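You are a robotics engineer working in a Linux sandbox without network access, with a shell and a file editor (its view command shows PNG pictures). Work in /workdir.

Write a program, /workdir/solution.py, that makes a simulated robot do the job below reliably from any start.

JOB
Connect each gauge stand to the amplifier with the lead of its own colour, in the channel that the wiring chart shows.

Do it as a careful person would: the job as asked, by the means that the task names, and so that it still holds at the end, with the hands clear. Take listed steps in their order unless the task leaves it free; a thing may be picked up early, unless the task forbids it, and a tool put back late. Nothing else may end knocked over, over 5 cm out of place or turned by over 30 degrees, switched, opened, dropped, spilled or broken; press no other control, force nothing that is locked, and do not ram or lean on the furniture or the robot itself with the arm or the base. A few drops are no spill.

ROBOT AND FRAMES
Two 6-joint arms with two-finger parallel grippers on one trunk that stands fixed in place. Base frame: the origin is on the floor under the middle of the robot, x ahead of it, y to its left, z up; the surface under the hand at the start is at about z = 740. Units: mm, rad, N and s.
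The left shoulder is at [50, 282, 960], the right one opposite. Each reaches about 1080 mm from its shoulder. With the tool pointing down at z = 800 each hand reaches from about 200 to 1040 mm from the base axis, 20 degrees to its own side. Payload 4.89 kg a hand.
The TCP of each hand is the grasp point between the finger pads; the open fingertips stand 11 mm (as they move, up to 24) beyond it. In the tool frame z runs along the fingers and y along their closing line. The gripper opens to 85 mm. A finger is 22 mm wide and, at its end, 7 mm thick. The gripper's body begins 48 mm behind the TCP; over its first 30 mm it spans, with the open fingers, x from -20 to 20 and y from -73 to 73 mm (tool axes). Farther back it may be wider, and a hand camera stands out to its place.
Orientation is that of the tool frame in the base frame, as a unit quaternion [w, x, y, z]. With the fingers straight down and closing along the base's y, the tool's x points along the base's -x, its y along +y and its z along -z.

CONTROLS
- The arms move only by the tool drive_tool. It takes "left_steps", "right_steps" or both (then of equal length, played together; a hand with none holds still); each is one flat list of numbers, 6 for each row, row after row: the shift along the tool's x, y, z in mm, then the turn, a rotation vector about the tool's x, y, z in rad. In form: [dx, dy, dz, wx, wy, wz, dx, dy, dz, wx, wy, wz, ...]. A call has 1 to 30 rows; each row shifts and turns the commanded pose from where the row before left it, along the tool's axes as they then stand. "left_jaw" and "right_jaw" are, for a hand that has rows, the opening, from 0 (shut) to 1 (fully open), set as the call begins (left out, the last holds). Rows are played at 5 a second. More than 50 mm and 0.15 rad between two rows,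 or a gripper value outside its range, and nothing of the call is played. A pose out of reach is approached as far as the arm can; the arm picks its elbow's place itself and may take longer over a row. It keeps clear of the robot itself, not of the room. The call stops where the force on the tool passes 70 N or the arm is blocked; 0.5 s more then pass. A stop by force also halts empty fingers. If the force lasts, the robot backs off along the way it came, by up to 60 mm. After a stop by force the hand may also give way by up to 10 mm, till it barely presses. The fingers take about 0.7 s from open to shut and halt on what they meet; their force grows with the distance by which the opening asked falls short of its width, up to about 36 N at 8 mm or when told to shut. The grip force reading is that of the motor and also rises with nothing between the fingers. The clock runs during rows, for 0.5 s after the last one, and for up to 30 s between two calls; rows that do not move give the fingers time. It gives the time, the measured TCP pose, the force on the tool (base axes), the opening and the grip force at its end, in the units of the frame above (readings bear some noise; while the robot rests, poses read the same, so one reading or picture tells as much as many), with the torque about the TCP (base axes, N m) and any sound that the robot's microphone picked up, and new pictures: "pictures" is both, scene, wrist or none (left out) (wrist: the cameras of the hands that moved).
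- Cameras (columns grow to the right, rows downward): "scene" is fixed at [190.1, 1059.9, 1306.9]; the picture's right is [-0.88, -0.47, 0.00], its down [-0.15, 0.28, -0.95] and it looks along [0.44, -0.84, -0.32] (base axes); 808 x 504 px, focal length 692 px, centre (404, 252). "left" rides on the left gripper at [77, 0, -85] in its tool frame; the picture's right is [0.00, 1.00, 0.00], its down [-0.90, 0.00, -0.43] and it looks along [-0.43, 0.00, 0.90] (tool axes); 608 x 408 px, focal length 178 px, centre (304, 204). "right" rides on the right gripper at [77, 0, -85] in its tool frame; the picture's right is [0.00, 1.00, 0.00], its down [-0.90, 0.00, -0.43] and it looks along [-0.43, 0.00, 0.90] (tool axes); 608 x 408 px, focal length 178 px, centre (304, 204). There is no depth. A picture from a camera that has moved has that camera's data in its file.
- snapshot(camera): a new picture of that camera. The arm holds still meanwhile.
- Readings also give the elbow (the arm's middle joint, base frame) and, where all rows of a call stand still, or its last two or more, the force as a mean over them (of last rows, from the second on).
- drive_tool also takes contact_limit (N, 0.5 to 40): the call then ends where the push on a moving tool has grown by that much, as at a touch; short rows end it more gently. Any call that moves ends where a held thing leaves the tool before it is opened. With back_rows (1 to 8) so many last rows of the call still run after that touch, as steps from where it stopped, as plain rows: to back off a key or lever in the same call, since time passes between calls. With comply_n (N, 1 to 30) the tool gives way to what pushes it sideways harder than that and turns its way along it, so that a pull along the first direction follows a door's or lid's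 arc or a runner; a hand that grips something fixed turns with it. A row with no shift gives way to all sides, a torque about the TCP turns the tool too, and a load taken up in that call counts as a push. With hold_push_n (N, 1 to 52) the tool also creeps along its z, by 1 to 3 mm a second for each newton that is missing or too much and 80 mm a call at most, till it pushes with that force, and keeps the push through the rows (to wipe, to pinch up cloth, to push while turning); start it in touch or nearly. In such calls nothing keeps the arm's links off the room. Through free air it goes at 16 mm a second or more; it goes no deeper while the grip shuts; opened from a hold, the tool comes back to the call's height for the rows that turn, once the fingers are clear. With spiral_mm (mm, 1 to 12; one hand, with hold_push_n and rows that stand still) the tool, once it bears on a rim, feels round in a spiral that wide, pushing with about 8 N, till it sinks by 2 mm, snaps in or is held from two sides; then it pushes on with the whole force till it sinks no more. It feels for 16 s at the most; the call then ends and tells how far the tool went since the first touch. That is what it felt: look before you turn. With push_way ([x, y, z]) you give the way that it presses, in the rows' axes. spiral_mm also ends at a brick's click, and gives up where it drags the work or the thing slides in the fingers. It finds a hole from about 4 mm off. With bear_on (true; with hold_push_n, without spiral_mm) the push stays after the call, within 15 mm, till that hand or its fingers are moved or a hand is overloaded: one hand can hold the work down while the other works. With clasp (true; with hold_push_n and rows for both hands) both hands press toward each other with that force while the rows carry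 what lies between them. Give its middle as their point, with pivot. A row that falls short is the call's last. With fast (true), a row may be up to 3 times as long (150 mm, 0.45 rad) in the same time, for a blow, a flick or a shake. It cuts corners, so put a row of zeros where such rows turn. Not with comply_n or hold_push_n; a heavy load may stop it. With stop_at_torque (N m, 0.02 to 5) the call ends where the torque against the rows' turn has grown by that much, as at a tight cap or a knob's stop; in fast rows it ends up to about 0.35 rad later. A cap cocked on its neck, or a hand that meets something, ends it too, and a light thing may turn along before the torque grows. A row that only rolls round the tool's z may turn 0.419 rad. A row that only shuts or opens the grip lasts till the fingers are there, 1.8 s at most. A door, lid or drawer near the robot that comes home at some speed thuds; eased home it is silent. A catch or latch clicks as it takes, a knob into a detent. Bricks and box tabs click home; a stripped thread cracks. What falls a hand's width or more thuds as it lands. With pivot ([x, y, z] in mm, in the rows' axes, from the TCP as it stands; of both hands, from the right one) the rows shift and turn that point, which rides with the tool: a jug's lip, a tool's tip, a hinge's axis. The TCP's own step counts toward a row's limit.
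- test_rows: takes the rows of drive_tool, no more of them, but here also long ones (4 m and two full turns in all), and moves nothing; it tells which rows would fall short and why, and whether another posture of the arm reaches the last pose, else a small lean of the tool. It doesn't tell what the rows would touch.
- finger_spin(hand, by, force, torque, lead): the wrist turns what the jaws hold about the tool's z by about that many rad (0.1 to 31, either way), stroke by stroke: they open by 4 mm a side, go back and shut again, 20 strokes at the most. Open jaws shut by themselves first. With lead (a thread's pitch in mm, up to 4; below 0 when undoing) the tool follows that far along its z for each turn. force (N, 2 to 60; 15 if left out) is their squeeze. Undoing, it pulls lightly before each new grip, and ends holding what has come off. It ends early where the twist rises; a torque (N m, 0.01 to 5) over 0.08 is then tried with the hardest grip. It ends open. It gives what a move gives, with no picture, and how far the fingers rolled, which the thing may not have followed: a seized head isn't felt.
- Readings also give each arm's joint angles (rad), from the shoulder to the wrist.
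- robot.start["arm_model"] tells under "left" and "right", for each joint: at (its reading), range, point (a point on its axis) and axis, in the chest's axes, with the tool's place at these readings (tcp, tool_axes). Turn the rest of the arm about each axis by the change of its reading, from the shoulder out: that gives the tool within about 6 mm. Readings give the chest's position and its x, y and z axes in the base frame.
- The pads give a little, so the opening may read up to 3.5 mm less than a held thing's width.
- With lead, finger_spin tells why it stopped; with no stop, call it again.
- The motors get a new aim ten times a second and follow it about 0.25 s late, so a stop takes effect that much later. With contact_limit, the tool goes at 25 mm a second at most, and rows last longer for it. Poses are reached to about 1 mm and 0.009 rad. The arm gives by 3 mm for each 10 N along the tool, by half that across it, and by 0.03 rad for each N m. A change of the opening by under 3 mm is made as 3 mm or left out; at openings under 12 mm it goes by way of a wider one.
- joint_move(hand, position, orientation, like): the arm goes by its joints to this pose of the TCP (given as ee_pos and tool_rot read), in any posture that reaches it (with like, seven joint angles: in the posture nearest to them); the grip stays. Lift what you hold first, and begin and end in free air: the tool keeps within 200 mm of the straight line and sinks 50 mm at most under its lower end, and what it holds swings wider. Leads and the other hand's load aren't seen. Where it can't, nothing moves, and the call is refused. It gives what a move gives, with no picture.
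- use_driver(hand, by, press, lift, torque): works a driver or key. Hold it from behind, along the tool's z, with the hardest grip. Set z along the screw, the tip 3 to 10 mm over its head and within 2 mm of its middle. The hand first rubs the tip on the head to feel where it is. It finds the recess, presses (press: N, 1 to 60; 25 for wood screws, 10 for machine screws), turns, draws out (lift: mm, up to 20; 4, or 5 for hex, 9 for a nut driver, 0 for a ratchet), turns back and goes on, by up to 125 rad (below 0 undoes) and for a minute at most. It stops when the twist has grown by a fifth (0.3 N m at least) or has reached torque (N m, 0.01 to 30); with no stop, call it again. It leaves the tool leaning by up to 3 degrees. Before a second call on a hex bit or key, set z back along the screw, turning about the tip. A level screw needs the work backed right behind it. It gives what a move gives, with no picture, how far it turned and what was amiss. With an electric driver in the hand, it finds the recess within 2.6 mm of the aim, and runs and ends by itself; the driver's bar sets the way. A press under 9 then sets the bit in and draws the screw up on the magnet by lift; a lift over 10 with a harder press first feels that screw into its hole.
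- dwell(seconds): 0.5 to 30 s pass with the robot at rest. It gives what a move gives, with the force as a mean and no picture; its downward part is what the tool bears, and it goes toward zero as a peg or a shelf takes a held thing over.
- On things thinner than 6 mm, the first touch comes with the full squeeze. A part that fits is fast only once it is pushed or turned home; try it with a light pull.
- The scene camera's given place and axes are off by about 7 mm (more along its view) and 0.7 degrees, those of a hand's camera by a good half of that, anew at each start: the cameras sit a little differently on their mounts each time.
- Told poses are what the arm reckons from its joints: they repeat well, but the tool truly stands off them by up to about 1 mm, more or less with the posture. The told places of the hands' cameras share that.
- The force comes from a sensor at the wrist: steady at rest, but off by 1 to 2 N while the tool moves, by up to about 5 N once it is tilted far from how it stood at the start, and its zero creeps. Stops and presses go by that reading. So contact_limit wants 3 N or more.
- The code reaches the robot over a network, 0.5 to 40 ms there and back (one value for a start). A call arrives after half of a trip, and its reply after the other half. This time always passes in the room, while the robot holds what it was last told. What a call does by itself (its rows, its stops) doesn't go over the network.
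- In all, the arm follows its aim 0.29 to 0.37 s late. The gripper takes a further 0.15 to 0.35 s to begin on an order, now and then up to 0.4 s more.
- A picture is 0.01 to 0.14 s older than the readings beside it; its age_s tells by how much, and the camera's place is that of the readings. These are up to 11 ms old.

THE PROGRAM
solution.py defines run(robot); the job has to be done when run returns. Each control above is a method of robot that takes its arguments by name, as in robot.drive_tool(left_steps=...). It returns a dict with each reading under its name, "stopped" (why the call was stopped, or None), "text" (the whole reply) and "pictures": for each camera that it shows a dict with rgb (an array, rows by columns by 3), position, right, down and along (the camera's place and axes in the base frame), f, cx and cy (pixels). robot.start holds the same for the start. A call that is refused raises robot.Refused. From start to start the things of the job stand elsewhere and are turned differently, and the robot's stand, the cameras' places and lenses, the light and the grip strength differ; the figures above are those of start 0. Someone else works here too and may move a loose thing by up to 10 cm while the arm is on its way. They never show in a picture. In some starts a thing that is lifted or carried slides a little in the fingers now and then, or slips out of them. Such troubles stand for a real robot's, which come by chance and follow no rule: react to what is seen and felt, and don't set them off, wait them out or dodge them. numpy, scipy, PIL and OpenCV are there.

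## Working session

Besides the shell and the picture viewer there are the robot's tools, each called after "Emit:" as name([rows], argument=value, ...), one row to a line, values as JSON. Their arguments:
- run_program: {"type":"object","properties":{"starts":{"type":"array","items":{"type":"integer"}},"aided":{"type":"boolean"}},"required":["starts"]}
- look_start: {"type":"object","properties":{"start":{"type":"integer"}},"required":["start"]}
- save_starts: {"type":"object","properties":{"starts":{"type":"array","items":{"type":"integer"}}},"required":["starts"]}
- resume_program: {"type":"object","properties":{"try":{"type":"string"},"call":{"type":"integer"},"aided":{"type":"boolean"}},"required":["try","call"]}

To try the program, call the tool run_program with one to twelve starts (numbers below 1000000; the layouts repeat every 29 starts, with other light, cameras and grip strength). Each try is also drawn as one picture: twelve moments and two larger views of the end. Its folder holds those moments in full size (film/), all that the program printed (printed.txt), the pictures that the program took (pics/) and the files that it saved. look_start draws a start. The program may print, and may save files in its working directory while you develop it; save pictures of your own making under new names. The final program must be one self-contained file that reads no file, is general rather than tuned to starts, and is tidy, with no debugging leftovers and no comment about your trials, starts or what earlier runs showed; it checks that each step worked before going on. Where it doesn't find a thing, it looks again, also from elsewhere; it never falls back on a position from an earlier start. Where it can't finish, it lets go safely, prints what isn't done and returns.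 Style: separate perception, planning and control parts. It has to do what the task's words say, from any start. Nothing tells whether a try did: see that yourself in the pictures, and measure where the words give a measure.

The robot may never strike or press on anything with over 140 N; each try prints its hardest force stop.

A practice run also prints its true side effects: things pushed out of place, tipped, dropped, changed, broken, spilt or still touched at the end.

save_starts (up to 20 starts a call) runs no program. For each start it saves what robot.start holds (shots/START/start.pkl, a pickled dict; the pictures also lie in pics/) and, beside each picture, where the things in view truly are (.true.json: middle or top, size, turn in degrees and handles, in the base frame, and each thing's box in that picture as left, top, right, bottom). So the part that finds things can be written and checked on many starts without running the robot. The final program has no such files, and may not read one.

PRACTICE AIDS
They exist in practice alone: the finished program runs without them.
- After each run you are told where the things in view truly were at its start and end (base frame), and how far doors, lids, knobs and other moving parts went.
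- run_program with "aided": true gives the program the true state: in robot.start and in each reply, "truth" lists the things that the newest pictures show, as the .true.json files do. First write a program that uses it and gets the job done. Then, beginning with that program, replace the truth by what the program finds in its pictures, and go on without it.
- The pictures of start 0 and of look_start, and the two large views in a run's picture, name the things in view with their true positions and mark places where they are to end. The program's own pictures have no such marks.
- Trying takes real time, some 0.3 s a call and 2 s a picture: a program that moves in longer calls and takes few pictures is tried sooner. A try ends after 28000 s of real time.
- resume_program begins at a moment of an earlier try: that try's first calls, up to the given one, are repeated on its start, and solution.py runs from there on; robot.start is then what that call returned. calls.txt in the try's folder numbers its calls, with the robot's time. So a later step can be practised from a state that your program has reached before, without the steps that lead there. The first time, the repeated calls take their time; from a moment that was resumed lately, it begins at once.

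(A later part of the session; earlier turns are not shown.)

```bash
cd /workdir/dev; cat parts/p5_plan.py
```

```text
# ----------------------------------------------------------------------------
# Planning: reach, room, grips and the next move
# ----------------------------------------------------------------------------

TILTS = (rad(20), rad(28), rad(13), rad(35))
LONGEST_SPAN = 400.0        # between the two plugs of a lead, with the cord still slack
HOVER = 55.0                # above a grip, where the hand takes its close look
RELEASE_OPENING = 26.0
RELAY_COST = 120.0
CROSSING_COST = 400.0
BRACE_RISE = 60.0


class Reach:
    """What one arm reaches without stretching out straight or leaving its posture."""

    def __init__(self, model, chest, chest_axes):
        frame = Pose(np.array(chest, float), np.array(chest_axes, float).T)
        self.rest = np.array(model["at"])
        self.limits = np.array(model["range"], float)
        self.limits[3, 0] = 0.4
        self.limits[6] *= 0.96
        self.points = frame.to_base(model["point"])
        self.axes = np.array(model["axis"]) @ frame.axes.T
        self.tool = Pose(frame.to_base(model["tcp"]), frame.axes @ np.array(model["tool_axes"]).T)

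    def _forward(self, joints):
        turn, shift, points, axes = np.eye(3), np.zeros(3), [], []
        steps = turn_matrix(self.axes * (joints - self.rest)[:, None])
        for point, axis, step in zip(self.points, self.axes, steps):
            points.append(turn @ point + shift)
            axes.append(turn @ axis)
            shift, turn = turn @ (point - step @ point) + shift, turn @ step
        return Pose(turn @ self.tool.position + shift, turn @ self.tool.axes), np.array(points), np.array(axes)

    def links(self, pose):
        """The forearm and wrist as balls when the hand is at a pose; None if it is out of reach."""
        joints = self.rest.copy()
        joints[6] += pose.angles[0]
        for _ in range(14):
            tool, points, axes = self._forward(joints)
            miss = np.r_[(pose.position - tool.position) / 300, turn_vector(pose.axes @ tool.axes.T)]
            if np.abs(miss).max() < 3e-3:
                chain = [*points[3:6], points[6] + 100 * axes[6]]
                centres = np.vstack([np.linspace(a, b, n) for a, b, n in zip(chain, chain[1:], (10, 4, 4))])
                return np.column_stack([centres, np.full(len(centres), 52.0)])
            slopes = np.vstack([np.cross(axes, tool.position - points).T / 300, axes.T])
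            change = slopes.T @ np.linalg.solve(slopes @ slopes.T + 1e-3 * np.eye(6), miss)
            joints = np.clip(joints + change * min(1, 0.5 / np.abs(change).max()), *self.limits.T)
        return None

    def covers(self, pose):
        return self.links(pose) is not None


@dataclass(frozen=True)
class Grip:
    """How the fingers take a lying plug.

    skew turns them against the plug, which falls in line as they shut; along is
    the place on the plug, from its barrel's middle toward the pin; slack is how
    much wider than needed they open.
    """
    tilt: float
    skew: float = 0.0
    along: float = 0.0
    slack: float = 15.0

    @property
    def turn(self):
        """How far the plug swings as the fingers shut."""
        return wrap(2 * self.skew) / 2

    @property
    def thickness(self):
        return 2 * (PIN_RADIUS if self.along > BARREL_HALF else
                    CORD_RADIUS if self.along < BOOT_END else BARREL_RADIUS)

    @property
    def can_insert(self):
        return -8 <= self.along <= 2 and abs(self.skew) < rad(36)

    @property
    def opening(self):
        return round(self.thickness / math.cos(self.turn) + 21 * abs(math.tan(self.turn)) + self.slack)

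    def pose(self, plug):
        """The fingertips end just above the bench and short of the barrel's front."""
        axes = tool_axes(plug.yaw + self.skew, self.tilt)
        ahead = heading(plug.yaw + self.skew)
        front, rear = np.array([(-11, 0, 24), (11, 0, 24)]) @ axes.T
        return Pose(plug.along(self.along) + (11.5 - front @ ahead) * ahead
                    + (0.7 - BARREL_RADIUS - rear[2]) * UP, axes)

    def held(self, plug):
        """The plug as it lies once the fingers have shut."""
        axis = heading(plug.yaw + self.turn)
        return replace(plug, centre=plug.along(self.along) - self.along * axis, axis=axis)

    def shut(self):
        """The same grip once the plug has fallen in line."""
        return replace(self, skew=self.skew - self.turn, slack=Grip.slack)

    def footprint(self, plug):
        """Points of the bench that the fingertips sweep as they shut."""
        sideways = np.arange(5.0, self.opening / 2 + 9, 2)
        points = lattice(np.arange(-13, 11, 2), np.r_[sideways, -sideways], [0])
        points = plug.along(self.along) + points @ level_axes(plug.yaw + self.skew).T
        return points[np.abs((points - plug.centre) @ heading(plug.yaw + math.pi / 2)) > 8]


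def grips_by_preference():
    """Every grip that is worth trying, each with its cost, the plainest first."""
    grips = []
    for (rank, tilt), back, turn, along, slack in itertools.product(
            enumerate(TILTS), (0, math.pi), (0, 15, -15, 25, -25, 34, -34, 46, -46),
            (0, -6, 7, 33, 38, -42, -60), (15, 8)):
        cost = 6 * rank + 1.5 * abs(turn) + 1.1 * abs(along) + 4 * back + 2 * (15 - slack)
        grips.append((cost, Grip(tilt, wrap(back + rad(turn)), along, slack)))
    return sorted(grips, key=lambda entry: entry[0])


def hand_balls(pose, opening, held=None):
    """A hand at a pose as balls, with a held plug (given in the tool frame) if there is one."""
    balls = gripper_balls(opening)
    if held is not None:
        balls = np.vstack([balls, held.balls()])
    return np.column_stack([pose.to_base(balls[:, :3]), balls[:, 3]])


def ball_gap(some, others):
    return (spatial.distance.cdist(some[:, :3], others[:, :3]) - some[:, 3:] - others[:, 3]).min()


@dataclass
class Move:
    """Take a plug, then either put it in its socket or lay it at a better spot."""
    plug: Plug
    hand: str
    grip: Grip
    socket: tuple
    cost: float
    spot: Plug = None


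@dataclass
class Scene:
    """What is known of the bench. A socket is (box name, index)."""
    boxes: dict = field(default_factory=dict)
    wanted: dict = field(default_factory=dict)      # socket to lead colour
    done: set = field(default_factory=set)
    loose: list = field(default_factory=list)
    bench: BenchView = None

    def entering(self, socket, depth):
        return entering_plug(self.wanted[socket], self.boxes[socket[0]], socket[1], depth)

    def seated(self):
        return [self.entering(socket, HOME_DEPTH) for socket in self.done]

    def free_sockets(self, colour):
        return [socket for socket, own in self.wanted.items() if own == colour and socket not in self.done]


class Obstacles:
    """The boxes and plugs of a scene, but for the one plug that is being handled."""

    def __init__(self, scene, handled=None):
        blocks = [(box, block) for box in scene.boxes.values() for block in box.blocks()]
        self.origins = np.array([box.place([0, 0, 0]) for box, _ in blocks])[:, None]
        self.axes = np.array([level_axes(box.yaw) for box, _ in blocks])
        self.low, self.high = np.array([block for _, block in blocks]).transpose(1, 0, 2)[:, :, None]
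        self.plugs = [plug.balls() for plug in scene.seated() + scene.loose if plug is not handled]

    def room(self, balls):
        """The least gap between some balls and any obstacle."""
        local = (balls[:, :3] - self.origins) @ self.axes
        gap = (np.linalg.norm(local - np.clip(local, self.low, self.high), axis=2) - balls[:, 3]).min()
        return min(gap, ball_gap(balls, np.vstack(self.plugs))) if self.plugs else gap

    def route(self, start, goal, opening, held=None):
        """Poses from start to goal: straight if there is room, else higher or farther out."""
        ends = min(self.room(hand_balls(pose, opening, held)) for pose in (start, goal))
        best = (-np.inf, None)
        for lift, back in sorted(itertools.product((0, 30, 80, 160), (0, 30, 70)), key=sum):
            top = min(start.position[2], goal.position[2]) + lift
            vias = [pose.moved([-back, 0, max(0, top - pose.position[2])]) for pose in (start, goal)]
            poses = [start, *vias, goal] if lift or back else [start, goal]
            room = min(self.room(hand_balls(pose, opening, held)) for pose in subdivide(poses, 15, 0.12))
            if room >= min(14, ends - 1):
                return poses[1:]
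            best = max(best, (room, poses[1:]), key=lambda entry: entry[0])
        return best[1]


class Planner:
    """Chooses grips, spots and the order of the work."""

    def __init__(self, scene, reach):
        self.scene, self.reach = scene, reach
        self.grips = grips_by_preference()
        self.failures = []      # moves that came to nothing
        self.at_work = None     # the hand that is already over the plug
        self.cord_limit = 0     # how many points under the fingertips may have cord on them

    def picks(self, plug, obstacles, usable=lambda grip: True):
        """The grips that have room at a plug and trap no cord, with their costs, the plainest first."""
        failed = {replace(move.grip, slack=0) for move in self.failures if move.plug.colour == plug.colour
                  and np.linalg.norm(move.plug.centre - plug.centre) < 8}
        for cost, grip in self.grips:
            if not usable(grip) or replace(grip, slack=0) in failed or abs(wrap(plug.yaw + grip.skew)) > rad(150):
                continue
            balls = hand_balls(grip.pose(plug), grip.opening)
            if (all(obstacles.room(balls + [0, 0, lift, 0]) > 1.5 for lift in (0, HOVER / 2, HOVER))
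                    and ball_gap(balls, plug.balls()) > 2.5
                    and (not grip.turn or obstacles.room(grip.held(plug).balls()) > 0)
                    and self.scene.bench.cords_over(grip.footprint(plug)).sum() <= self.cord_limit):
                yield cost, grip

    def hands_for(self, *poses):
        """The hands that reach all these poses: first the one at work, else the nearer one."""
        side = sum(pose.position[1] - 300 * pose.axes[1, 2] for pose in poses)
        return (hand for hand in sorted(SIDES, key=lambda hand: (hand != self.at_work, -SIDES[hand] * side))
                if all(self.reach[hand].covers(pose) for pose in poses))

    def inserters(self, socket):
        """The hands and tilts with which a socket can be reached."""
        home, fixed = self.scene.entering(socket, HOME_DEPTH), Obstacles(replace(self.scene, loose=[]))
        poses = {tilt: Grip(tilt).pose(home) for tilt in TILTS}
        options = [(hand, tilt) for tilt, pose in poses.items() if fixed.room(hand_balls(pose, RELEASE_OPENING)) > 1
                   for hand in self.hands_for(pose)]
        # A channel is for the hand on its side: that leaves room for the other to hold the amplifier.
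        side = self.scene.boxes[socket[0]].offsets[socket[1]]
        return [(hand, tilt) for hand, tilt in options if SIDES[hand] * side >= 0] or options

    def direct(self, plug, socket, obstacles):
        """The best move that takes a plug straight to its socket, or None."""
        inserters, home = self.inserters(socket), self.scene.entering(socket, HOME_DEPTH)
        for cost, grip in itertools.islice(self.picks(plug, obstacles, lambda grip: grip.can_insert), 30):
            pick = grip.pose(plug)
            for hand in self.hands_for(pick, pick.moved(HOVER * UP), grip.shut().pose(home)):
                if (hand, grip.tilt) in inserters:
                    return Move(plug, hand, grip, socket, cost)
        return None

    def spot_for(self, move, obstacles):
        """A bare place that the move's hand reaches and from which the plug can go to its socket."""
        plug, bench, grip = move.plug, self.scene.bench, move.grip.shut()
        places = lattice(np.arange(520, 900, 12), np.arange(-480, 481, 20), plug.yaw + rad(30) * np.arange(-6, 6))
        places = places[(np.abs(wrap(places[:, 2])) < rad(115)) & (np.abs(wrap(places[:, 2] + grip.skew)) < rad(150))]
        costs = (np.linalg.norm(places[:, :2] - plug.centre[:2], axis=1)
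                 + 0.4 * np.linalg.norm(places[:, :2] - self.scene.entering(move.socket, 0).centre[:2], axis=1)
                 + 80 * np.abs(wrap(places[:, 2] - plug.yaw)))
        for other in self.scene.seated():
            if other.colour == plug.colour:
                span = np.linalg.norm(places[:, :2] - other.centre[:2], axis=1)
                costs += 20 * np.clip(span - LONGEST_SPAN, 0, None)
        ahead, left, _ = np.vstack([lattice(range(-24, 25, 4), range(-28, 29, 4), [0]),
                                    lattice(range(-48, 53, 4), (-8, -4, 0, 4, 8), [0])]).T
        cos, sin = np.cos(places[:, 2:]), np.sin(places[:, 2:])
        points = np.stack([places[:, :1] + cos * ahead - sin * left,
                           places[:, 1:2] + sin * ahead + cos * left], axis=-1)
        costs += 6 * (~bench.bare()[bench.cells(points)]).sum(axis=1)
        inserters = self.inserters(move.socket)
        for index in np.argsort(costs)[:1500]:
            spot = lying_plug(plug.colour, *places[index])
            # The cord may swing the plug part of the way back once it is let go.
            swung = lying_plug(plug.colour, *places[index, :2], spot.yaw + 0.6 * wrap(plug.yaw - spot.yaw))
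            pose = grip.pose(spot)
            if (all(obstacles.room(hand_balls(Grip(TILTS[0]).pose(lying), 29)) > 10 for lying in (spot, swung))
                    and obstacles.room(np.vstack([hand_balls(pose, grip.opening), spot.balls()])) > 6
                    and self.reach[move.hand].covers(pose.moved(HOVER * UP))
                    and any(self.reach[hand].covers(Grip(tilt).pose(swung).moved([15, -20 * SIDES[hand], HOVER]))
                            for hand, tilt in inserters)):
                return spot
        return None

    def relay(self, plug, socket, obstacles):
        """A move that only brings a plug to a better spot, or None."""
        tried = set()
        for cost, grip in itertools.islice(self.picks(plug, obstacles), 30):
            pick = grip.pose(plug)
            for hand in self.hands_for(pick, pick.moved(HOVER * UP)):
                kind = (hand, abs(grip.skew) > math.pi / 2)
                if kind not in tried:
                    tried.add(kind)
                    move = Move(plug, hand, grip, socket, cost + RELAY_COST)
                    move.spot = self.spot_for(move, obstacles)
                    if move.spot is not None:
                        return move
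        return None

    def hindrance(self, plug, socket):
        """How much harder other plugs are to take once this socket is filled."""
        home = self.scene.entering(socket, HOME_DEPTH)
        overhang = np.column_stack([home.along(np.arange(-60, 16, 12.0)), np.full(7, 10.0)])
        total = 0.0
        for other in self.scene.loose:
            if other.colour != plug.colour and np.linalg.norm(other.centre - home.centre) < 150:
                options = list(itertools.islice(self.picks(other, Obstacles(self.scene, other)), 8))
                left = [cost for cost, grip in options
                        if ball_gap(hand_balls(grip.pose(other), grip.opening), overhang) > 0]
                total += left[0] - options[0][0] if left else 200
        return total

    def crosses(self, plug, socket):
        """Whether the cord would cross itself: of two plugs side by side, the left is for the left socket."""
        mates = [other for other in self.scene.loose if other.colour == plug.colour and other is not plug]
        others = [other for other in self.scene.free_sockets(plug.colour) if other != socket]
        if not mates or not others:
            return False
        plug_side = np.cross(plug.axis + mates[0].axis, plug.centre - mates[0].centre)[2]
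        return plug_side * (self.scene.entering(socket, 0).centre - self.scene.entering(others[0], 0).centre)[1] < 0

    def urgency(self, plug, socket):
        """Low for what should go first.

        A lead that is begun is finished before another is disturbed. Plugged cords hang
        over what lies near the boxes, so that goes first.
        """
        depth = -self.scene.boxes[AMPLIFIER].local(plug.centre)[0]
        begun = len(self.scene.free_sockets(plug.colour)) == 1
        return 2.5 * depth - 600 * begun + CROSSING_COST * self.crosses(plug, socket)

    def move_for(self, plug, socket, hand):
        """The best move for one plug, with this hand if it will do."""
        self.at_work = hand
        obstacles = Obstacles(self.scene, plug)
        return self.direct(plug, socket, obstacles) or self.relay(plug, socket, obstacles)

    def next_move(self, cord_limit):
        self.at_work, self.cord_limit = None, cord_limit
        pairs = [(self.urgency(plug, socket), plug, socket)
                 for plug in self.scene.loose for socket in self.scene.free_sockets(plug.colour)]
        best = (np.inf, None)
        for urgency, plug, socket in sorted(pairs, key=lambda pair: pair[0]):
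            if urgency >= best[0]:
                break
            obstacles = Obstacles(self.scene, plug)
            move = self.direct(plug, socket, obstacles)
            if move is not None:
                move.cost += self.hindrance(plug, socket)
            elif urgency + RELAY_COST < best[0]:
                move = self.relay(plug, socket, obstacles)
            if move is not None and urgency + move.cost < best[0]:
                best = (urgency + move.cost, move)
        return best[1]

    def brace(self, socket, hand, other, pose):
        """Where a shut hand can press on the amplifier while the other, at a pose, pushes a plug in."""
        box, obstacles = self.scene.boxes[socket[0]], Obstacles(self.scene)
        arm = self.reach[other].links(pose)
        if arm is None:
            return None
        arm, best = np.vstack([arm, hand_balls(pose, 14)]), (12.0, None)
        for ahead, left, yaw, tilt in itertools.product((45, 85), (0, 0.5), (15, 40, 65, 90), (5, 20, 35)):
            axes = tool_axes(rad(-SIDES[hand] * yaw), rad(tilt))
            brace = Pose(box.place([ahead, left * box.offsets[socket[1]], 72]) - axes @ [11, 0, 24], axes)
            links = self.reach[hand].links(brace.moved(BRACE_RISE * UP))
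            if links is not None and all(obstacles.room(np.vstack([links, hand_balls(brace, 0)]) + [0, 0, lift, 0]) > 8
                                         for lift in (12, 50)):
                gap = min(ball_gap(np.vstack([links - [0, 0, BRACE_RISE, 0], hand_balls(brace, 0)])
                                   + [0, 0, lift, 0], arm) for lift in (0, BRACE_RISE))
                best = max(best, (min(gap, 60 + 10 * left), brace), key=lambda entry: entry[0])
        return best[1]
```

```bash
cd /workdir/dev; cat parts/p6_control.py; cat parts/p7_job.py
```

```text
# ----------------------------------------------------------------------------
# Control: the arms
# ----------------------------------------------------------------------------

FULL_OPENING = 85.0
ROWS_PER_CALL = 30
ARM_STIFFNESS = 3.0     # N for each mm


class Trouble(Exception):
    """A step did not work out."""


class Arms:
    """Drives the hands along poses and keeps track of where each is aimed."""

    def __init__(self, robot):
        self.robot = robot
        self.readings = dict(robot.start)
        self.aims = {hand: self.pose(hand) for hand in SIDES}
        self.mounts = {hand: np.zeros(6) for hand in SIDES}
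        self.snapped = False

    def pose(self, hand):
        w, x, y, z = self.readings[f"{hand}_tool_rot"]
        return Pose(np.array(self.readings[f"{hand}_ee_pos"], float), Rotation.from_quat([x, y, z, w]).as_matrix())

    def force(self, hand):
        return np.array(self.readings[f"{hand}_force"], float)

    def opening(self, hand):
        return self.readings[f"{hand}_grip_width"]

    def look(self, hand):
        data = self.robot.snapshot(camera=hand)["pictures"][hand]
        return Picture(data, hand, self.pose(hand), self.opening(hand), self.mounts[hand])

    def play(self, paths, opening=None, **options):
        """One call, with a row for each pose of each hand's path; gives why it stopped early."""
        for hand, path in paths.items():
            rows = [np.r_[before.to_tool(pose.position), turn_vector(before.axes.T @ pose.axes)]
                    for before, pose in zip([self.aims[hand], *path], path)]
            options[f"{hand}_steps"] = np.round(rows, 6).ravel().tolist()
            if opening is not None:
                options[f"{hand}_jaw"] = opening / FULL_OPENING
        reply = self.robot.drive_tool(**options)
        self.readings.update(reply)
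        self.snapped |= "snap" in str(reply.get("heard"))
        for hand, path in paths.items():
            self.aims[hand] = self._aim_after(hand, path, reply["stopped"])
        return reply["stopped"]

    def _aim_after(self, hand, path, stopped):
        if not stopped:
            return path[-1]
        pose = self.pose(hand)
        if "row's line" not in stopped:
            return pose
        return min(subdivide([self.aims[hand], *path], 0.4, 0.01),
                   key=lambda aim: np.dot(pose.gap(aim), (1, 100)))

    def follow(self, routes, step=40.0, opening=None, **options):
        """Drive hands together through their poses, pausing at each; gives why they stopped early."""
        paths = {}
        for hand, poses in routes.items():
            legs = zip([self.aims[hand], *poses], poses)
            paths[hand] = [pose for leg in legs for pose in subdivide(leg, step, 0.13) + [leg[1]]]
        count = max(map(len, paths.values()))
        for first in range(0, count, ROWS_PER_CALL):
            rows = range(first, min(first + ROWS_PER_CALL, count))
            part = {hand: [path[min(row, len(path) - 1)] for row in rows] for hand, path in paths.items()}
            stopped = self.play(part, opening, **options)
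            if stopped:
                return stopped
        return None

    def travel(self, routes, **options):
        """Follow routes through free air, and make sure that the hands arrive."""
        for _ in range(3):
            stopped = self.follow(routes, **options)
            if stopped:
                raise Trouble(f"the way was blocked ({stopped})")
            gaps = {hand: self.pose(hand).gap(poses[-1]) for hand, poses in routes.items()}
            routes = {hand: routes[hand][-1:] for hand, (distance, angle) in gaps.items()
                      if distance > 1.6 or angle > 0.016}
            if not routes:
                return
            self.aims.update({hand: self.pose(hand) for hand in routes})
        if any(gaps[hand][0] > 6 for hand in routes):
            raise Trouble("a hand did not reach its place")

    def set_opening(self, hand, opening):
        self.play({hand: [self.aims[hand]]}, opening)

    def shift(self, hand, shift, step=40.0, **options):
        return self.follow({hand: [self.aims[hand].moved(shift)]}, step, **options)

    def centre(self, hand, point, goal):
        """Bring a point of the tool frame onto a goal, as closely as the joints allow."""
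        for _ in range(3):
            miss = goal - self.pose(hand).to_base(point)
            if np.linalg.norm(miss) < 0.7:
                return
            self.shift(hand, miss * (1 if np.linalg.norm(miss) > 2 else 0.7))

    def bear_down(self, hand, force):
        """Press straight down, and keep pressing till this hand is moved again."""
        aim = self.aims[hand]
        self.play({hand: [aim] * 8}, hold_push_n=force, bear_on=True, push_way=(-UP @ aim.axes).tolist())
        self.aims[hand] = self.pose(hand).moved(-force / ARM_STIFFNESS * UP)


# ----------------------------------------------------------------------------
# The job
# ----------------------------------------------------------------------------

# Views are given for the left hand, and mirrored for the right one.
# First looks: TCP x, y, z, yaw and tilt (degrees).
FIRST_VIEWS = ((640, 200, 990, 0, 40), (600, 330, 1000, 10, 35), (600, 130, 1020, -10, 30))
# Socket looks: the spot looked at (left of the amplifier), yaw, distance, elevation, tilt.
SOCKET_VIEWS = ((260, 0, 230, 25, 48), (290, 35, 300, 45, 25), (130, -10, 300, 60, 5), (80, -50, 270, 30, 42))
# Chart and bench looks: TCP ahead of the front faces, left of the amplifier, z, yaw, tilt.
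CHART_VIEWS = ((-40, 140, 1060, -15, 78), (60, 130, 1090, -25, 82), (-100, 170, 1050, -20, 75))
BENCH_VIEWS = ((-60, 170, 985, 0, -10), (-110, 300, 970, 0, -10), (-30, 110, 1000, 0, -18))
PARKING = (500, 450, 1000, 0, 0)

CARRY_LIMIT = 9.0
PUSH_LIMIT = 48.0
BRACE_FORCE = 32.0
CARRY_HEIGHT = 90.0
POKES = ((0, 0), (0, -2.2), (0, 2.2), (0, -4.2), (0, 4.2), (2, 0), (-2, 0))   # to the left and up
MOST_MOVES = 40


def mirrored(hand, x, y, z, yaw, tilt, origin=(0.0, 0.0)):
    side = SIDES[hand]
    return Pose(np.array([origin[0] + x, origin[1] + side * y, z]), tool_axes(rad(side * yaw), rad(tilt)))


def other_hand(hand):
    return "left" if hand == "right" else "right"


def viewpoint(target, yaw, distance, elevation, tilt):
    """The hand's pose that has its camera at this distance and bearing from a target."""
    axes = tool_axes(yaw, tilt)
    eye = target - distance * (math.cos(elevation) * heading(yaw) - math.sin(elevation) * UP)
    return Pose(eye - axes @ CAMERA_PLACE, axes)


def holding(held, plug):
    """The hand's pose that puts a held plug (tool frame), pin ahead, at a level plug's place."""
    axes = tool_axes(plug.yaw, math.atan2(held.axis[2], -held.axis[0]))
    return Pose(plug.centre - axes @ held.centre, axes)


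class Job:
    """Looks, chooses a move, makes it and checks it, till every socket has its plug."""

    def __init__(self, robot):
        self.arms, self.scene = Arms(robot), Scene()
        start = robot.start
        self.planner = Planner(self.scene, {
            hand: Reach(start["arm_model"][hand], start["chest position"], start["chest axes"]) for hand in SIDES})
        self.surveyed = False

    # Looking

    def go(self, goals, opening=FULL_OPENING, plug=None):
        """Bring empty hands to poses, round whatever is known to be in the way."""
        routes = {hand: [goal] for hand, goal in goals.items()}
        if self.scene.boxes:
            obstacles = Obstacles(self.scene, plug)
            routes = {hand: obstacles.route(self.arms.aims[hand], goal, round(opening)) for hand, goal in goals.items()}
        self.arms.travel(routes, opening=opening)

    def look_from(self, pose_of):
        self.go({hand: pose_of(hand) for hand in SIDES})
        return [self.arms.look(hand) for hand in SIDES]

    @property
    def origin(self):
        """The foremost front face's x and the amplifier's y."""
        return min(box.x for box in self.scene.boxes.values()), self.scene.boxes[AMPLIFIER].y

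    def survey(self):
        """Find the stands and the amplifier, and settle the cameras' mounts on their sockets."""
        names, boxes, pictures = [AMPLIFIER, *HUES], {}, []
        for view in FIRST_VIEWS:
            pictures += self.look_from(lambda hand: mirrored(hand, *view))
            boxes.update(find_boxes(pictures[-2:], [name for name in names if name not in boxes]))
            if len(boxes) == len(names):
                break
        else:
            raise Trouble("not found: " + ", ".join(name for name in names if name not in boxes))
        self.scene.boxes = boxes
        x, y = self.origin
        for left, yaw, distance, elevation, tilt in SOCKET_VIEWS:
            pictures += self.look_from(lambda hand: viewpoint(
                np.array([x, y + SIDES[hand] * left, BENCH + SOCKET_HEIGHT]),
                rad(SIDES[hand] * yaw), distance, rad(elevation), rad(tilt)))
        calibrate(pictures, boxes, self.arms.mounts, self.scene.done)
        for colour in HUES:
            boxes[colour].yaw = stand_yaw(pictures, boxes[colour])
        self.surveyed = True

    def read_wiring(self):
        readings = []
        for view in CHART_VIEWS:
            readings += filter(None, map(read_chart, self.look_from(lambda hand: mirrored(hand, *view, self.origin))))
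            wiring = wiring_from(readings)
            if wiring:
                for colour, channel in wiring.items():
                    self.scene.wanted[colour, 0] = self.scene.wanted[AMPLIFIER, channel] = colour
                return
        raise Trouble("the wiring chart could not be read")

    def choose_move(self):
        """Look over the bench, from more places if need be, and choose what to do next."""
        scene = self.scene
        scene.bench = BenchView(scene.boxes, scene.seated())
        for view in BENCH_VIEWS:
            for picture in self.look_from(lambda hand: mirrored(hand, *view, self.origin)):
                scene.bench.add(picture)
            scene.loose = [plug for colour in HUES if scene.free_sockets(colour)
                           for plug in scene.bench.plugs(colour)[:len(scene.free_sockets(colour))]]
            scene.bench.mark_cords(scene.loose)
            move = self.planner.next_move(3) or self.planner.next_move(25)
            if move is not None:
                return move
        raise Trouble("no plug that can be taken was found")

    # Handling a plug

    def approach(self, move):
        """Hover over the plug and look closely; gives the move as it stands after that look."""
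        scene = self.scene
        for _ in range(3):
            self.go({other_hand(move.hand): mirrored(other_hand(move.hand), *PARKING)})
            self.go({move.hand: move.grip.pose(move.plug).moved(HOVER * UP)}, move.grip.opening, move.plug)
            picture = self.arms.look(move.hand)
            scene.bench.add(picture)
            pattern = plug_pattern(picture, move.plug.colour, scene.bench.shown[-1])
            plug = fit_lying_plug(picture, move.plug.colour, pattern, move.plug.centre, 6)
            if plug.score < 0.55 or np.linalg.norm(plug.centre - move.plug.centre) > 12:
                raise Trouble(f"the {plug.colour} plug is not where it was")
            scene.loose = [plug if other is move.plug else other for other in scene.loose]
            scene.bench.mark_cords(scene.loose)
            again = self.planner.move_for(plug, move.socket, move.hand)
            if again is None:
                raise Trouble(f"no room to take the {plug.colour} plug")
            distance, angle = again.grip.pose(plug).gap(move.grip.pose(move.plug))
            same, move = again.hand == move.hand and distance < 25 and angle < 0.7, again
            if same:
                return move
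        raise Trouble("no grip was settled on")

    def pick(self, move):
        """Take the plug; gives it in the tool frame."""
        arms, hand, grip = self.arms, move.hand, move.grip
        pose = grip.pose(move.plug)
        self.go({hand: pose.moved(HOVER * UP)}, grip.opening, move.plug)
        arms.travel({hand: [pose.moved(19 * UP)]}, step=20)
        arms.follow({hand: [pose]}, step=3, contact_limit=5)
        if arms.pose(hand).position[2] > pose.position[2] + 2:
            raise Trouble("something lies under the fingers")
        arms.set_opening(hand, 0)
        if not -3.5 < arms.opening(hand) - grip.thickness < (1.5 if move.spot is None or not grip.turn else 10):
            raise Trouble(f"the fingers shut to {arms.opening(hand):.1f} mm, not on the plug alone")
        held = grip.held(move.plug).in_tool(arms.pose(hand))
        held.centre[1] = held.axis[1] = 0
        held.axis /= np.linalg.norm(held.axis)
        if move.spot is None:
            picture = arms.look(hand)
            slide, clearness = boot_slide(picture, held.in_base(picture.tool), 12)
            if clearness > 0.3:
                held.centre = held.along(slide)
        return held

    def carry(self, move, poses):
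        stopped = self.arms.follow({move.hand: poses}, step=30, contact_limit=CARRY_LIMIT)
        if self.arms.opening(move.hand) < move.grip.thickness / 2:
            raise Trouble(f"the {move.plug.colour} plug slipped out")
        if stopped:
            raise Trouble(f"the {move.plug.colour} lead caught on something")
        if self.arms.pose(move.hand).gap(poses[-1])[0] > 1.6:
            self.arms.travel({move.hand: poses[-1:]})

    def carry_to(self, move, held, goal):
        """Lift the plug over the other leads, carry it across and come down on a pose."""
        start = self.arms.aims[move.hand]
        height = BENCH + 20 + (CARRY_HEIGHT if start.gap(goal)[0] > 120 else HOVER)
        start, above = (pose.moved(max(0, height - pose.position[2]) * UP) for pose in (start, goal))
        across = Obstacles(self.scene, move.plug).route(start, above, round(move.grip.thickness), held)
        self.carry(move, [start, *across, goal])

    def lay_down(self, move, held, spot):
        arms, pose = self.arms, move.grip.shut().pose(spot)
        self.carry_to(move, held, pose.moved(12 * UP))
        arms.follow({move.hand: [pose]}, step=3, contact_limit=4)
        self.release(move.hand)

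    def release(self, hand):
        self.arms.set_opening(hand, max(RELEASE_OPENING, self.arms.opening(hand)))
        self.arms.shift(hand, HOVER * UP, step=15)

    def line_up(self, move, held):
        """Hold the pin before the socket, and check in a picture that both are where they should be."""
        scene = self.scene
        box, index = scene.boxes[move.socket[0]], move.socket[1]
        self.carry_to(move, held, holding(held, scene.entering(move.socket, -22)).moved(-4 * UP))
        picture = self.arms.look(move.hand)
        slide, clearness = boot_slide(picture, held.in_base(picture.tool), 12)
        if clearness < 0.2 or abs(slide) > 3.5:
            raise Trouble(f"the {held.colour} plug has slid in the fingers")
        offset = socket_offset(picture, box, index)
        if offset is None:
            self.surveyed = False
            raise Trouble(f"no socket where that of the {box.name} box should be")
        box.x, box.y, _ = box.place([0, offset[0], 0])

    def depth(self, move, held):
        """How far the pin's tip is inside the box."""
        return self.scene.boxes[move.socket[0]].local(self.arms.pose(move.hand).to_base(held.along(PIN_TIP)))[0]

    def find_mouth(self, move, held):
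        """Poke lightly at the socket and round it till the pin goes in."""
        arms, hand, entry = self.arms, move.hand, self.scene.entering(move.socket, -6)
        for left, up in POKES:
            aside = level_axes(entry.yaw) @ [0, left, up]
            arms.travel({hand: [holding(held, entry).moved(aside)]}, step=8)
            arms.centre(hand, held.along(PIN_TIP), entry.along(PIN_TIP) + aside)
            arms.shift(hand, 15 * entry.axis, step=1, contact_limit=5)
            if self.depth(move, held) > 5:
                return
            arms.shift(hand, -5 * entry.axis)
        raise Trouble(f"the {held.colour} pin did not find its socket")

    def push(self, move, held, limit, overrun):
        """Push the plug on till it snaps, the force passes a limit or it is too far; then ease off."""
        arms, hand, way = self.arms, move.hand, self.scene.entering(move.socket, 0).axis
        rest, force = arms.force(hand) @ way, 0.0
        while not arms.snapped and force < limit and self.depth(move, held) < HOME_DEPTH + overrun:
            left = HOME_DEPTH - self.depth(move, held)
            arms.shift(hand, np.clip(min(0.7 * left, (limit - force) / ARM_STIFFNESS + 1), 1.5, 7) * way, step=2.5)
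            force = rest - arms.force(hand) @ way
        arms.shift(hand, -force / ARM_STIFFNESS * way)

    def brace(self, move):
        """Hold the amplifier down with the free hand, if there is room for it."""
        arms, hand = self.arms, other_hand(move.hand)
        pose = self.planner.brace(move.socket, hand, move.hand, arms.aims[move.hand])
        if pose is not None:
            self.go({hand: pose.moved(BRACE_RISE * UP)}, opening=0)
            arms.travel({hand: [pose.moved(10 * UP)]}, step=15)
            if arms.follow({hand: [pose.moved(-8 * UP)]}, step=3, contact_limit=6):
                arms.bear_down(hand, BRACE_FORCE)
        return pose

    def push_home(self, move, held):
        arms, (name, index) = self.arms, move.socket
        arms.snapped, braced = False, None
        if name == AMPLIFIER:
            self.push(move, held, 19 - abs(CHANNEL_OFFSETS[index]) / 13, 3)
            braced = None if arms.snapped else self.brace(move)
        if not arms.snapped:
            self.push(move, held, PUSH_LIMIT, 10)
        if braced:
            idle = other_hand(move.hand)
            arms.travel({idle: [braced.moved(BRACE_RISE * UP)]}, step=15)
            self.go({idle: mirrored(idle, *PARKING)}, opening=0)
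        self.release(move.hand)
        self.scene.done.add(move.socket)
        if not arms.snapped:
            self.surveyed = False
            raise Trouble(f"the {held.colour} plug did not snap home")

    def make(self, move):
        held = self.pick(move)
        try:
            if move.spot is None:
                self.line_up(move, held)
                self.find_mouth(move, held)
            else:
                self.lay_down(move, held, move.spot)
        except Trouble:
            self.put_aside(move, held)
            raise
        if move.spot is None:
            self.push_home(move, held)

    def put_aside(self, move, held):
        """After a failure, lay a plug that is still held back on the bench."""
        arms, hand = self.arms, move.hand
        if arms.opening(hand) < move.grip.thickness / 2:
            return
        if move.spot is None and self.depth(move, held) > -15:
            arms.shift(hand, -20 * held.in_base(arms.pose(hand)).axis, step=5)
        now = held.in_base(arms.pose(hand))
        spot = self.planner.spot_for(replace(move, plug=now), Obstacles(self.scene, move.plug))
        self.lay_down(move, held, spot or move.plug)

    def free_hands(self):
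        """Open the fingers of a hand that is down by the work, and raise it."""
        for hand in SIDES:
            if self.arms.pose(hand).position[2] < BENCH + 75:
                self.release(hand)

    # The whole

    def missing(self):
        return [socket for socket in self.scene.wanted if socket not in self.scene.done]

    def step(self):
        if not self.surveyed:
            self.survey()
        if not self.scene.wanted:
            self.read_wiring()
        move = self.choose_move()
        try:
            move = self.approach(move)
            self.make(move)
        except Trouble:
            self.planner.failures.append(move)
            raise

    def work(self):
        troubles = 0
        for _ in range(MOST_MOVES):
            try:
                self.step()
                troubles = 0
            except Trouble as trouble:
                print(f"Trying again: {trouble}.")
                troubles += 1
                self.free_hands()
            if troubles >= 6 or (self.scene.wanted and not self.missing()):
                break
        self.go({hand: mirrored(hand, *PARKING) for hand in SIDES})

    def report(self):
        if not self.scene.wanted:
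            print("Not done: no lead is connected.")
        for name, index in self.missing():
            place = f"channel {index + 1}" if name == AMPLIFIER else f"the {name} stand"
            print(f"Not done: the {self.scene.wanted[name, index]} lead is not in {place}.")
        if self.scene.wanted and not self.missing():
            print("All four stands are connected.")


def run(robot):
    job = Job(robot)
    try:
        job.work()
    except (Trouble, robot.Refused) as trouble:
        print(f"Stopped: {trouble}.")
    job.report()
```

```bash
cd /workdir/dev; cat parts/p2_boxes.py; cat parts/p3_chart.py
```

```text
# ----------------------------------------------------------------------------
# Perception: stands, amplifier and sockets
# ----------------------------------------------------------------------------

def box_pattern(picture, name):
    """What a box looks like: groups of (layer, points in its own frame, weight)."""
    if name == AMPLIFIER:
        dark = np.clip((0.95 - picture.bright) / 0.3, 0, 1) * picture.clear
        white = np.clip((picture.pale - 0.7) / 0.25, 0, 1) * picture.clear
        rows = (50, 62, 74, 86, 96)
        meters = [y + d for y in CHANNEL_OFFSETS for d in (-7, 0, 7)]
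        strips = [y + d for y in (-50, 0, 50) for d in (-6, 0, 6)] + [-98, -93, 93, 98]
        return [(dark, lattice(rows, meters, [72]), 0.4),
                (white, lattice(rows, strips, [72]), 0.3),
                (white, lattice([7, 35], range(-95, 96, 10), [72]), 0.3)]
    paint = picture.colour[name] * picture.clear
    label = (1 - picture.colour[name]) * np.clip(picture.pale / 0.35, 0, 1) * picture.clear
    across = range(-32, 33, 8)
    around = np.vstack([lattice([-6], across, [0]), lattice(range(10, 101, 15), [-47, 47], [70])])
    frame = np.vstack([lattice([0], across, [6]), lattice([0], [-34, 34], [10, 15, 20, 25])])
    return [(paint, lattice([0], across, [29, 36, 55, 63]), 0.25),
            (paint, np.vstack([lattice([8, 18], across, [70]),
                               lattice(range(30, 101, 10), [-32, -26, 26, 32], [70])]), 0.25),
            (paint, frame, 0.2),
            (label, lattice([0], range(-27, 28, 6), [12, 17, 22]), 0.3),
            (paint, around, -0.3)]


def pattern_scores(picture, pattern, places):
    """How well a pattern fits at each of the places (rows of x, y, yaw)."""
    cos, sin = np.cos(places[:, 2:]), np.sin(places[:, 2:])
    total = 0.0
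    for layer, points, weight in pattern:
        ahead, left, height = points.T
        world = np.stack(np.broadcast_arrays(places[:, :1] + cos * ahead - sin * left,
                                             places[:, 1:2] + sin * ahead + cos * left,
                                             BENCH + height), axis=-1)
        total = total + weight * picture.sample(layer, world).mean(axis=1)
    return total


def box_seeds(picture, name):
    """Rough places of the front face, from blobs of paint or from the dark meters."""
    if name == AMPLIFIER:
        spots = lattice(np.arange(680, 1030, 9), np.arange(-330, 331, 7), rad(1) * np.arange(-24, 25, 12))
        thinned = [(layer, points[::4], weight) for layer, points, weight in box_pattern(picture, name)]
        scores = pattern_scores(picture, thinned, spots)
        seeds = []
        for spot in spots[np.argsort(-scores)[:60], :2]:
            if all(np.linalg.norm(spot - other) > 20 for other in seeds):
                seeds.append(spot)
        return seeds[:4]
    solid = cv2.morphologyEx((picture.colour[name] * picture.clear > 0.5).astype(np.uint8),
                             cv2.MORPH_OPEN, np.ones((5, 5), np.uint8))
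    _, _, stats, centres = cv2.connectedComponentsWithStats(solid)
    seeds = []
    for index in 1 + np.argsort(-stats[1:, cv2.CC_STAT_AREA])[:5]:
        spot = picture.on_level(centres[index], BENCH + 55)
        if picture.ray(centres[index])[2] < 0 and 600 < spot[0] < 1150 and abs(spot[1]) < 750:
            seeds.append(spot[:2] - [20, 0])
    return seeds[:2]


def find_box(picture, name):
    """The best fit of a stand or the amplifier in one picture: (box, score)."""
    pattern = box_pattern(picture, name)
    reach = 12 if name == AMPLIFIER else 48
    shifts = np.arange(-reach, reach + 1, 6)
    best = (None, 0.0)
    for x, y in box_seeds(picture, name):
        places = lattice(x + shifts, y + shifts, rad(1) * np.arange(-40, 41, 10))
        start = places[np.argmax(pattern_scores(picture, pattern, places))]
        place, score = polish(lambda p: pattern_scores(picture, pattern, p[None])[0], start, (3, 3, 0.08))
        if score > best[1]:
            best = (Box(name, *place), score)
    return best


def find_boxes(pictures, names, least=0.7):
    """The named boxes that the pictures show, each from its best picture."""
    found = {}
    for name in names:
        fits = [(*find_box(picture, name), picture) for picture in pictures]
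        ranked = [(score - np.linalg.norm(box.socket() - picture.eye) / 3000, index)
                  for index, (box, score, picture) in enumerate(fits) if score > least]
        if ranked:
            found[name] = fits[max(ranked)[1]][0]
    return found


def find_socket(picture, box, index, window, between_fingers=False):
    """The pixel of a socket's black disc within window mm of its place, or None."""
    sight = picture.eye - box.socket(index)
    distance = np.linalg.norm(sight)
    if distance > 430 or -sight @ heading(box.yaw) < 0.42 * distance:
        return None
    step = 0.4
    marks = np.arange(-window - 10, window + 10 + step, step)
    up, left = np.meshgrid(marks, marks, indexing="ij")
    pixels, _ = picture.project(box.place(
        np.stack([0 * up, box.offsets[index] + left, SOCKET_HEIGHT + up], axis=-1)))
    patch = picture.read(picture.bright, pixels)
    core = cv2.GaussianBlur(patch, (0, 0), 1.7 / step)
    ring = [np.roll(core, (round(7.5 / step * math.sin(a)), round(7.5 / step * math.cos(a))), (0, 1))
            for a in np.arange(8) * math.pi / 4]
    contrast = 1 - core / (np.sort(ring, axis=0)[1] + 0.02)
    contrast[np.hypot(up, left) > window] = 0
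    if not between_fingers:
        contrast[cv2.erode(picture.read(picture.clear, pixels), np.ones((31, 31))) < 0.99] = 0
    peak = np.unravel_index(np.argmax(contrast), contrast.shape)
    if contrast[peak] < 0.3:
        return None
    spot = np.array([up[peak], left[peak]])
    level = core[peak] / (1 - contrast[peak])
    darkness = np.clip(0.5 * (level + core[peak]) + 0.1 * level - patch, 0, None)
    for _ in range(4):
        weight = darkness * np.clip(5.5 - np.hypot(up - spot[0], left - spot[1]), 0, 1)
        spot = np.array([(weight * up).sum(), (weight * left).sum()]) / weight.sum()
    return picture.project(box.place([0, box.offsets[index] + spot[1], SOCKET_HEIGHT + spot[0]]))[0]


def socket_offset(picture, box, index):
    """How far left of and above its supposed place a socket shows between the fingers, or None."""
    pixel = find_socket(picture, box, index, 5, between_fingers=True)
    if pixel is None:
        return None
    eye, ray = box.local(picture.eye), picture.ray(pixel) @ level_axes(box.yaw)
    return (eye - ray * eye[0] / ray[0])[1:] - [box.offsets[index], SOCKET_HEIGHT]


def sight_sockets(pictures, boxes, filled, window):
    """Every empty socket that the pictures show: (picture, box name, index, pixel)."""
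    sightings = []
    for picture, box in itertools.product(pictures, boxes.values()):
        for index in range(len(box.offsets)):
            pixel = None if (box.name, index) in filled else find_socket(picture, box, index, window)
            if pixel is not None:
                sightings.append((picture, box.name, index, pixel))
    return sightings


def calibrate(pictures, boxes, mounts, filled):
    """Adjust camera mounts and boxes together till all socket sightings agree.

    Changes boxes and mounts in place; gives the sightings that fit.
    """
    hands, names = list(mounts), list(boxes)
    rough = np.array([(box.x, box.y, box.yaw) for box in boxes.values()])
    doubt = [np.repeat([5, 0.01], 3) * (0.05 if mount.any() else 1) for mount in mounts.values()]
    spread = np.r_[np.ravel(doubt), np.tile([15, 15, 0.1], len(names)), np.full(3 * len(pictures), 0.35)]
    centre = np.r_[np.ravel(list(mounts.values())), rough.ravel(), np.zeros(3 * len(pictures))]

    def unpack(x):
        placed = x[12:12 + rough.size].reshape(-1, 3)
        return (dict(zip(hands, x[:12].reshape(2, 6))),
                {name: Box(name, *place) for name, place in zip(names, placed)},
                x[12 + rough.size:].reshape(-1, 3))

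    def misses(x, sightings):
        mount, box, play = unpack(x)
        out = []
        for picture, slack in zip(pictures, play):
            own = [s for s in sightings if s[0] is picture]
            if own:
                points = np.array([box[name].socket(index) for _, name, index, _ in own]) + slack
                out.append(picture.project(points, mount[picture.hand])[0] - [s[3] for s in own])
        return np.vstack(out)

    def residuals(x, sightings, noise):
        miss = misses(x, sightings) / noise
        size = np.linalg.norm(miss, axis=1, keepdims=True) + 1e-9
        return np.r_[(miss * np.sqrt(4 * np.log1p(size ** 2 / 4)) / size).ravel(), (x - centre) / spread]

    x, good = centre.copy(), []
    for window, noise in ((16, 2.0), (8, 0.5), (3, 0.15)):
        sightings = sight_sockets(pictures, boxes, filled, window)
        if not sightings:
            break
        x = optimize.least_squares(residuals, x, x_scale=spread, args=(sightings, noise), max_nfev=25).x
        mount, box, _ = unpack(x)
        boxes.update(box)
        for hand in hands:
            mounts[hand][:] = mount[hand]
        good = [s for s, miss in zip(sightings, misses(x, sightings)) if np.linalg.norm(miss) < 0.7]
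    return good


def stand_yaw(pictures, stand):
    """A stand's turn about its socket, from the edges of its label and its top."""
    across, depths = np.arange(-27, 28, 3.0), np.arange(12, 100, 4.0)
    # Each edge: points on it and the way across it toward the paint.
    label = [(lattice([0], across, [24.7]), (0, 0, 1)), (lattice([0], across, [9.7]), (0, 0, -1))]
    yaws = stand.yaw + rad(0.25) * np.arange(-60, 61)
    scores = np.zeros(len(yaws))
    for picture in pictures:
        eye = stand.local(picture.eye)
        distance = np.linalg.norm(eye - [0, 0, SOCKET_HEIGHT])
        if distance > 420 or -eye[0] < 0.4 * distance:
            continue
        edges = list(label)
        for side in (1, -1):
            if side * eye[1] < 0:
                edges.append((lattice(depths, [side * 38], [68]), (0, -side, 0)))
        paint = picture.colour[stand.name]
        for points, way in edges:
            step = np.array(way) * 1.1 * distance / picture.f
            tones = []
            for yaw in yaws:
                turned = replace(stand, yaw=yaw)
                inner, outer = (picture.project(turned.place(points + s * step))[0] for s in (1, -1))
                seen = picture.read(picture.clear, outer) * picture.read(picture.clear, inner)
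                change = picture.read(picture.pale, outer) - picture.read(picture.pale, inner)
                tones.append((seen * np.clip(change, 0, None) * picture.read(paint, inner)).sum())
            scores += np.array(tones) / distance
    return yaws[np.argmax(ndimage.gaussian_filter1d(scores, 3))] if scores.any() else stand.yaw


# ----------------------------------------------------------------------------
# Perception: the wiring chart
# ----------------------------------------------------------------------------

# The chart's layout, with the rows 100 apart and each colour bar starting at 0.
ARROW_TIP, DIGIT_MIDDLE = 420, 660
DIGIT_STROKES = {
    1: [[(-14, -19), (-6, -22), (4, -30), (4, 30)]],
    2: [[(-13, -16), (-10, -26), (0, -30), (10, -26), (13, -15), (8, -2), (-6, 15), (-13, 29), (16, 29)]],
    3: [[(-13, -18), (-9, -27), (0, -30), (10, -26), (12, -15), (8, -4), (-2, -1)],
        [(-2, -1), (9, 3), (13, 15), (10, 26), (0, 30), (-10, 26), (-13, 17)]],
    4: [[(8, 30), (8, -30), (3, -30), (-16, 13), (18, 13)]],
}


def upright_view(picture):
    """Pixel maps of a level, upright view along the hand's heading."""
    ahead = picture.frame()[1][2]
    up, left = np.mgrid[0.8:-0.55:-1 / 400, 1.1:-1.1:-1 / 400]
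    rays = np.stack([np.ones_like(up), left, up], axis=-1) @ level_axes(math.atan2(ahead[1], ahead[0])).T
    return picture.project(picture.eye + 500 * rays)[0]


def chart_bars(paint):
    """Blobs shaped like a bar with an arrow: (start, tip, height) in the upright view."""
    count, labels, stats, _ = cv2.connectedComponentsWithStats((paint > 0.3).astype(np.uint8))
    bars = []
    for index in range(1, count):
        x, y, width, height, area = stats[index]
        if area < 250 or width < 2 * height:
            continue
        blob = labels[y:y + height, x:x + width] == index
        top, bottom = blob.argmax(axis=0), height - blob[::-1].argmax(axis=0)
        tall = np.flatnonzero(bottom - top > 0.75 * np.percentile(bottom - top, 80))
        size = np.median((bottom - top)[tall])
        tall = tall[tall < tall[0] + 4 * size]
        if not 4.2 < width / size < 8.5:
            continue
        middle = y + (top + bottom - 1) / 2
        line = np.polyfit(tall, middle[tall], 1)
        bars.append((np.array([x + tall[0], np.polyval(line, tall[0])]),
                     np.array([x + width - 1, middle[-4:].mean()]), size))
    return bars


def chart_rows(picture, view):
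    """The colours from top to bottom, and the map from chart to upright view."""
    choices = [chart_bars(picture.read(picture.colour[name], view)) for name in HUES]
    layout = np.array([(x, 100 * row) for row in range(4) for x in (0, ARROW_TIP)], np.float32)
    best = (np.inf, None, None)
    for bars in itertools.product(*choices):
        order = np.argsort([bar[0][1] for bar in bars])
        marks = np.array([end for index in order for end in bars[index][:2]], np.float32)
        mapping = cv2.getAffineTransform(layout[[0, 1, 6]], marks[[0, 1, 6]])
        miss = np.abs(cv2.transform(layout[None], mapping)[0] - marks).max() / bars[0][2]
        if miss < min(best[0], 1.5):
            best = (miss, [list(HUES)[index] for index in order], cv2.findHomography(layout, marks)[0])
    return best[1:]


def digit_scores(ink):
    """How well each of the digits 1 to 4 fits somewhere in a patch."""
    scores = []
    for strokes in DIGIT_STROKES.values():
        fits = []
        for stretch, slant in itertools.product((0.85, 1.0, 1.2), (-0.15, 0.0, 0.15)):
            shape = np.zeros((88, 72), np.uint8)
            lines = [(np.array(stroke) @ [[stretch, 0], [slant, 1]] + (36, 44)).round().astype(np.int32)
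                     for stroke in strokes]
            cv2.polylines(shape, lines, False, 255, 11, cv2.LINE_AA)
            shape = cv2.GaussianBlur(shape.astype(np.float32), (0, 0), 3.5)
            fits.append(cv2.matchTemplate(ink, shape, cv2.TM_CCOEFF_NORMED).max())
        scores.append(max(fits))
    return scores


def read_chart(picture):
    """For each colour, how well each channel number fits; None if no chart shows."""
    view = upright_view(picture)
    colours, mapping = chart_rows(picture, view)
    if colours is None:
        return None
    grey = picture.read(picture.rgb.mean(axis=2), view)
    scores = {}
    for row, colour in enumerate(colours):
        down, right = np.mgrid[-66:66, -90:90].astype(np.float32)
        cell = np.stack([right + DIGIT_MIDDLE, down + 100 * row], axis=-1)
        ink = -picture.read(grey, cv2.perspectiveTransform(cell, mapping))
        scores[colour] = np.array(digit_scores(ink))
    return scores


def wiring_from(readings):
    """Colour to channel index, if the readings leave no doubt; else None."""
    if not readings:
        return None
    scores = {colour: np.mean([reading[colour] for reading in readings], axis=0) for colour in HUES}
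    wiring = {colour: int(np.argmax(fit)) for colour, fit in scores.items()}
    sure = all(fit.max() > 0.65 and fit.max() - np.sort(fit)[-2] > 0.04 for fit in scores.values())
    return wiring if sure and len(set(wiring.values())) == len(HUES) else None
```

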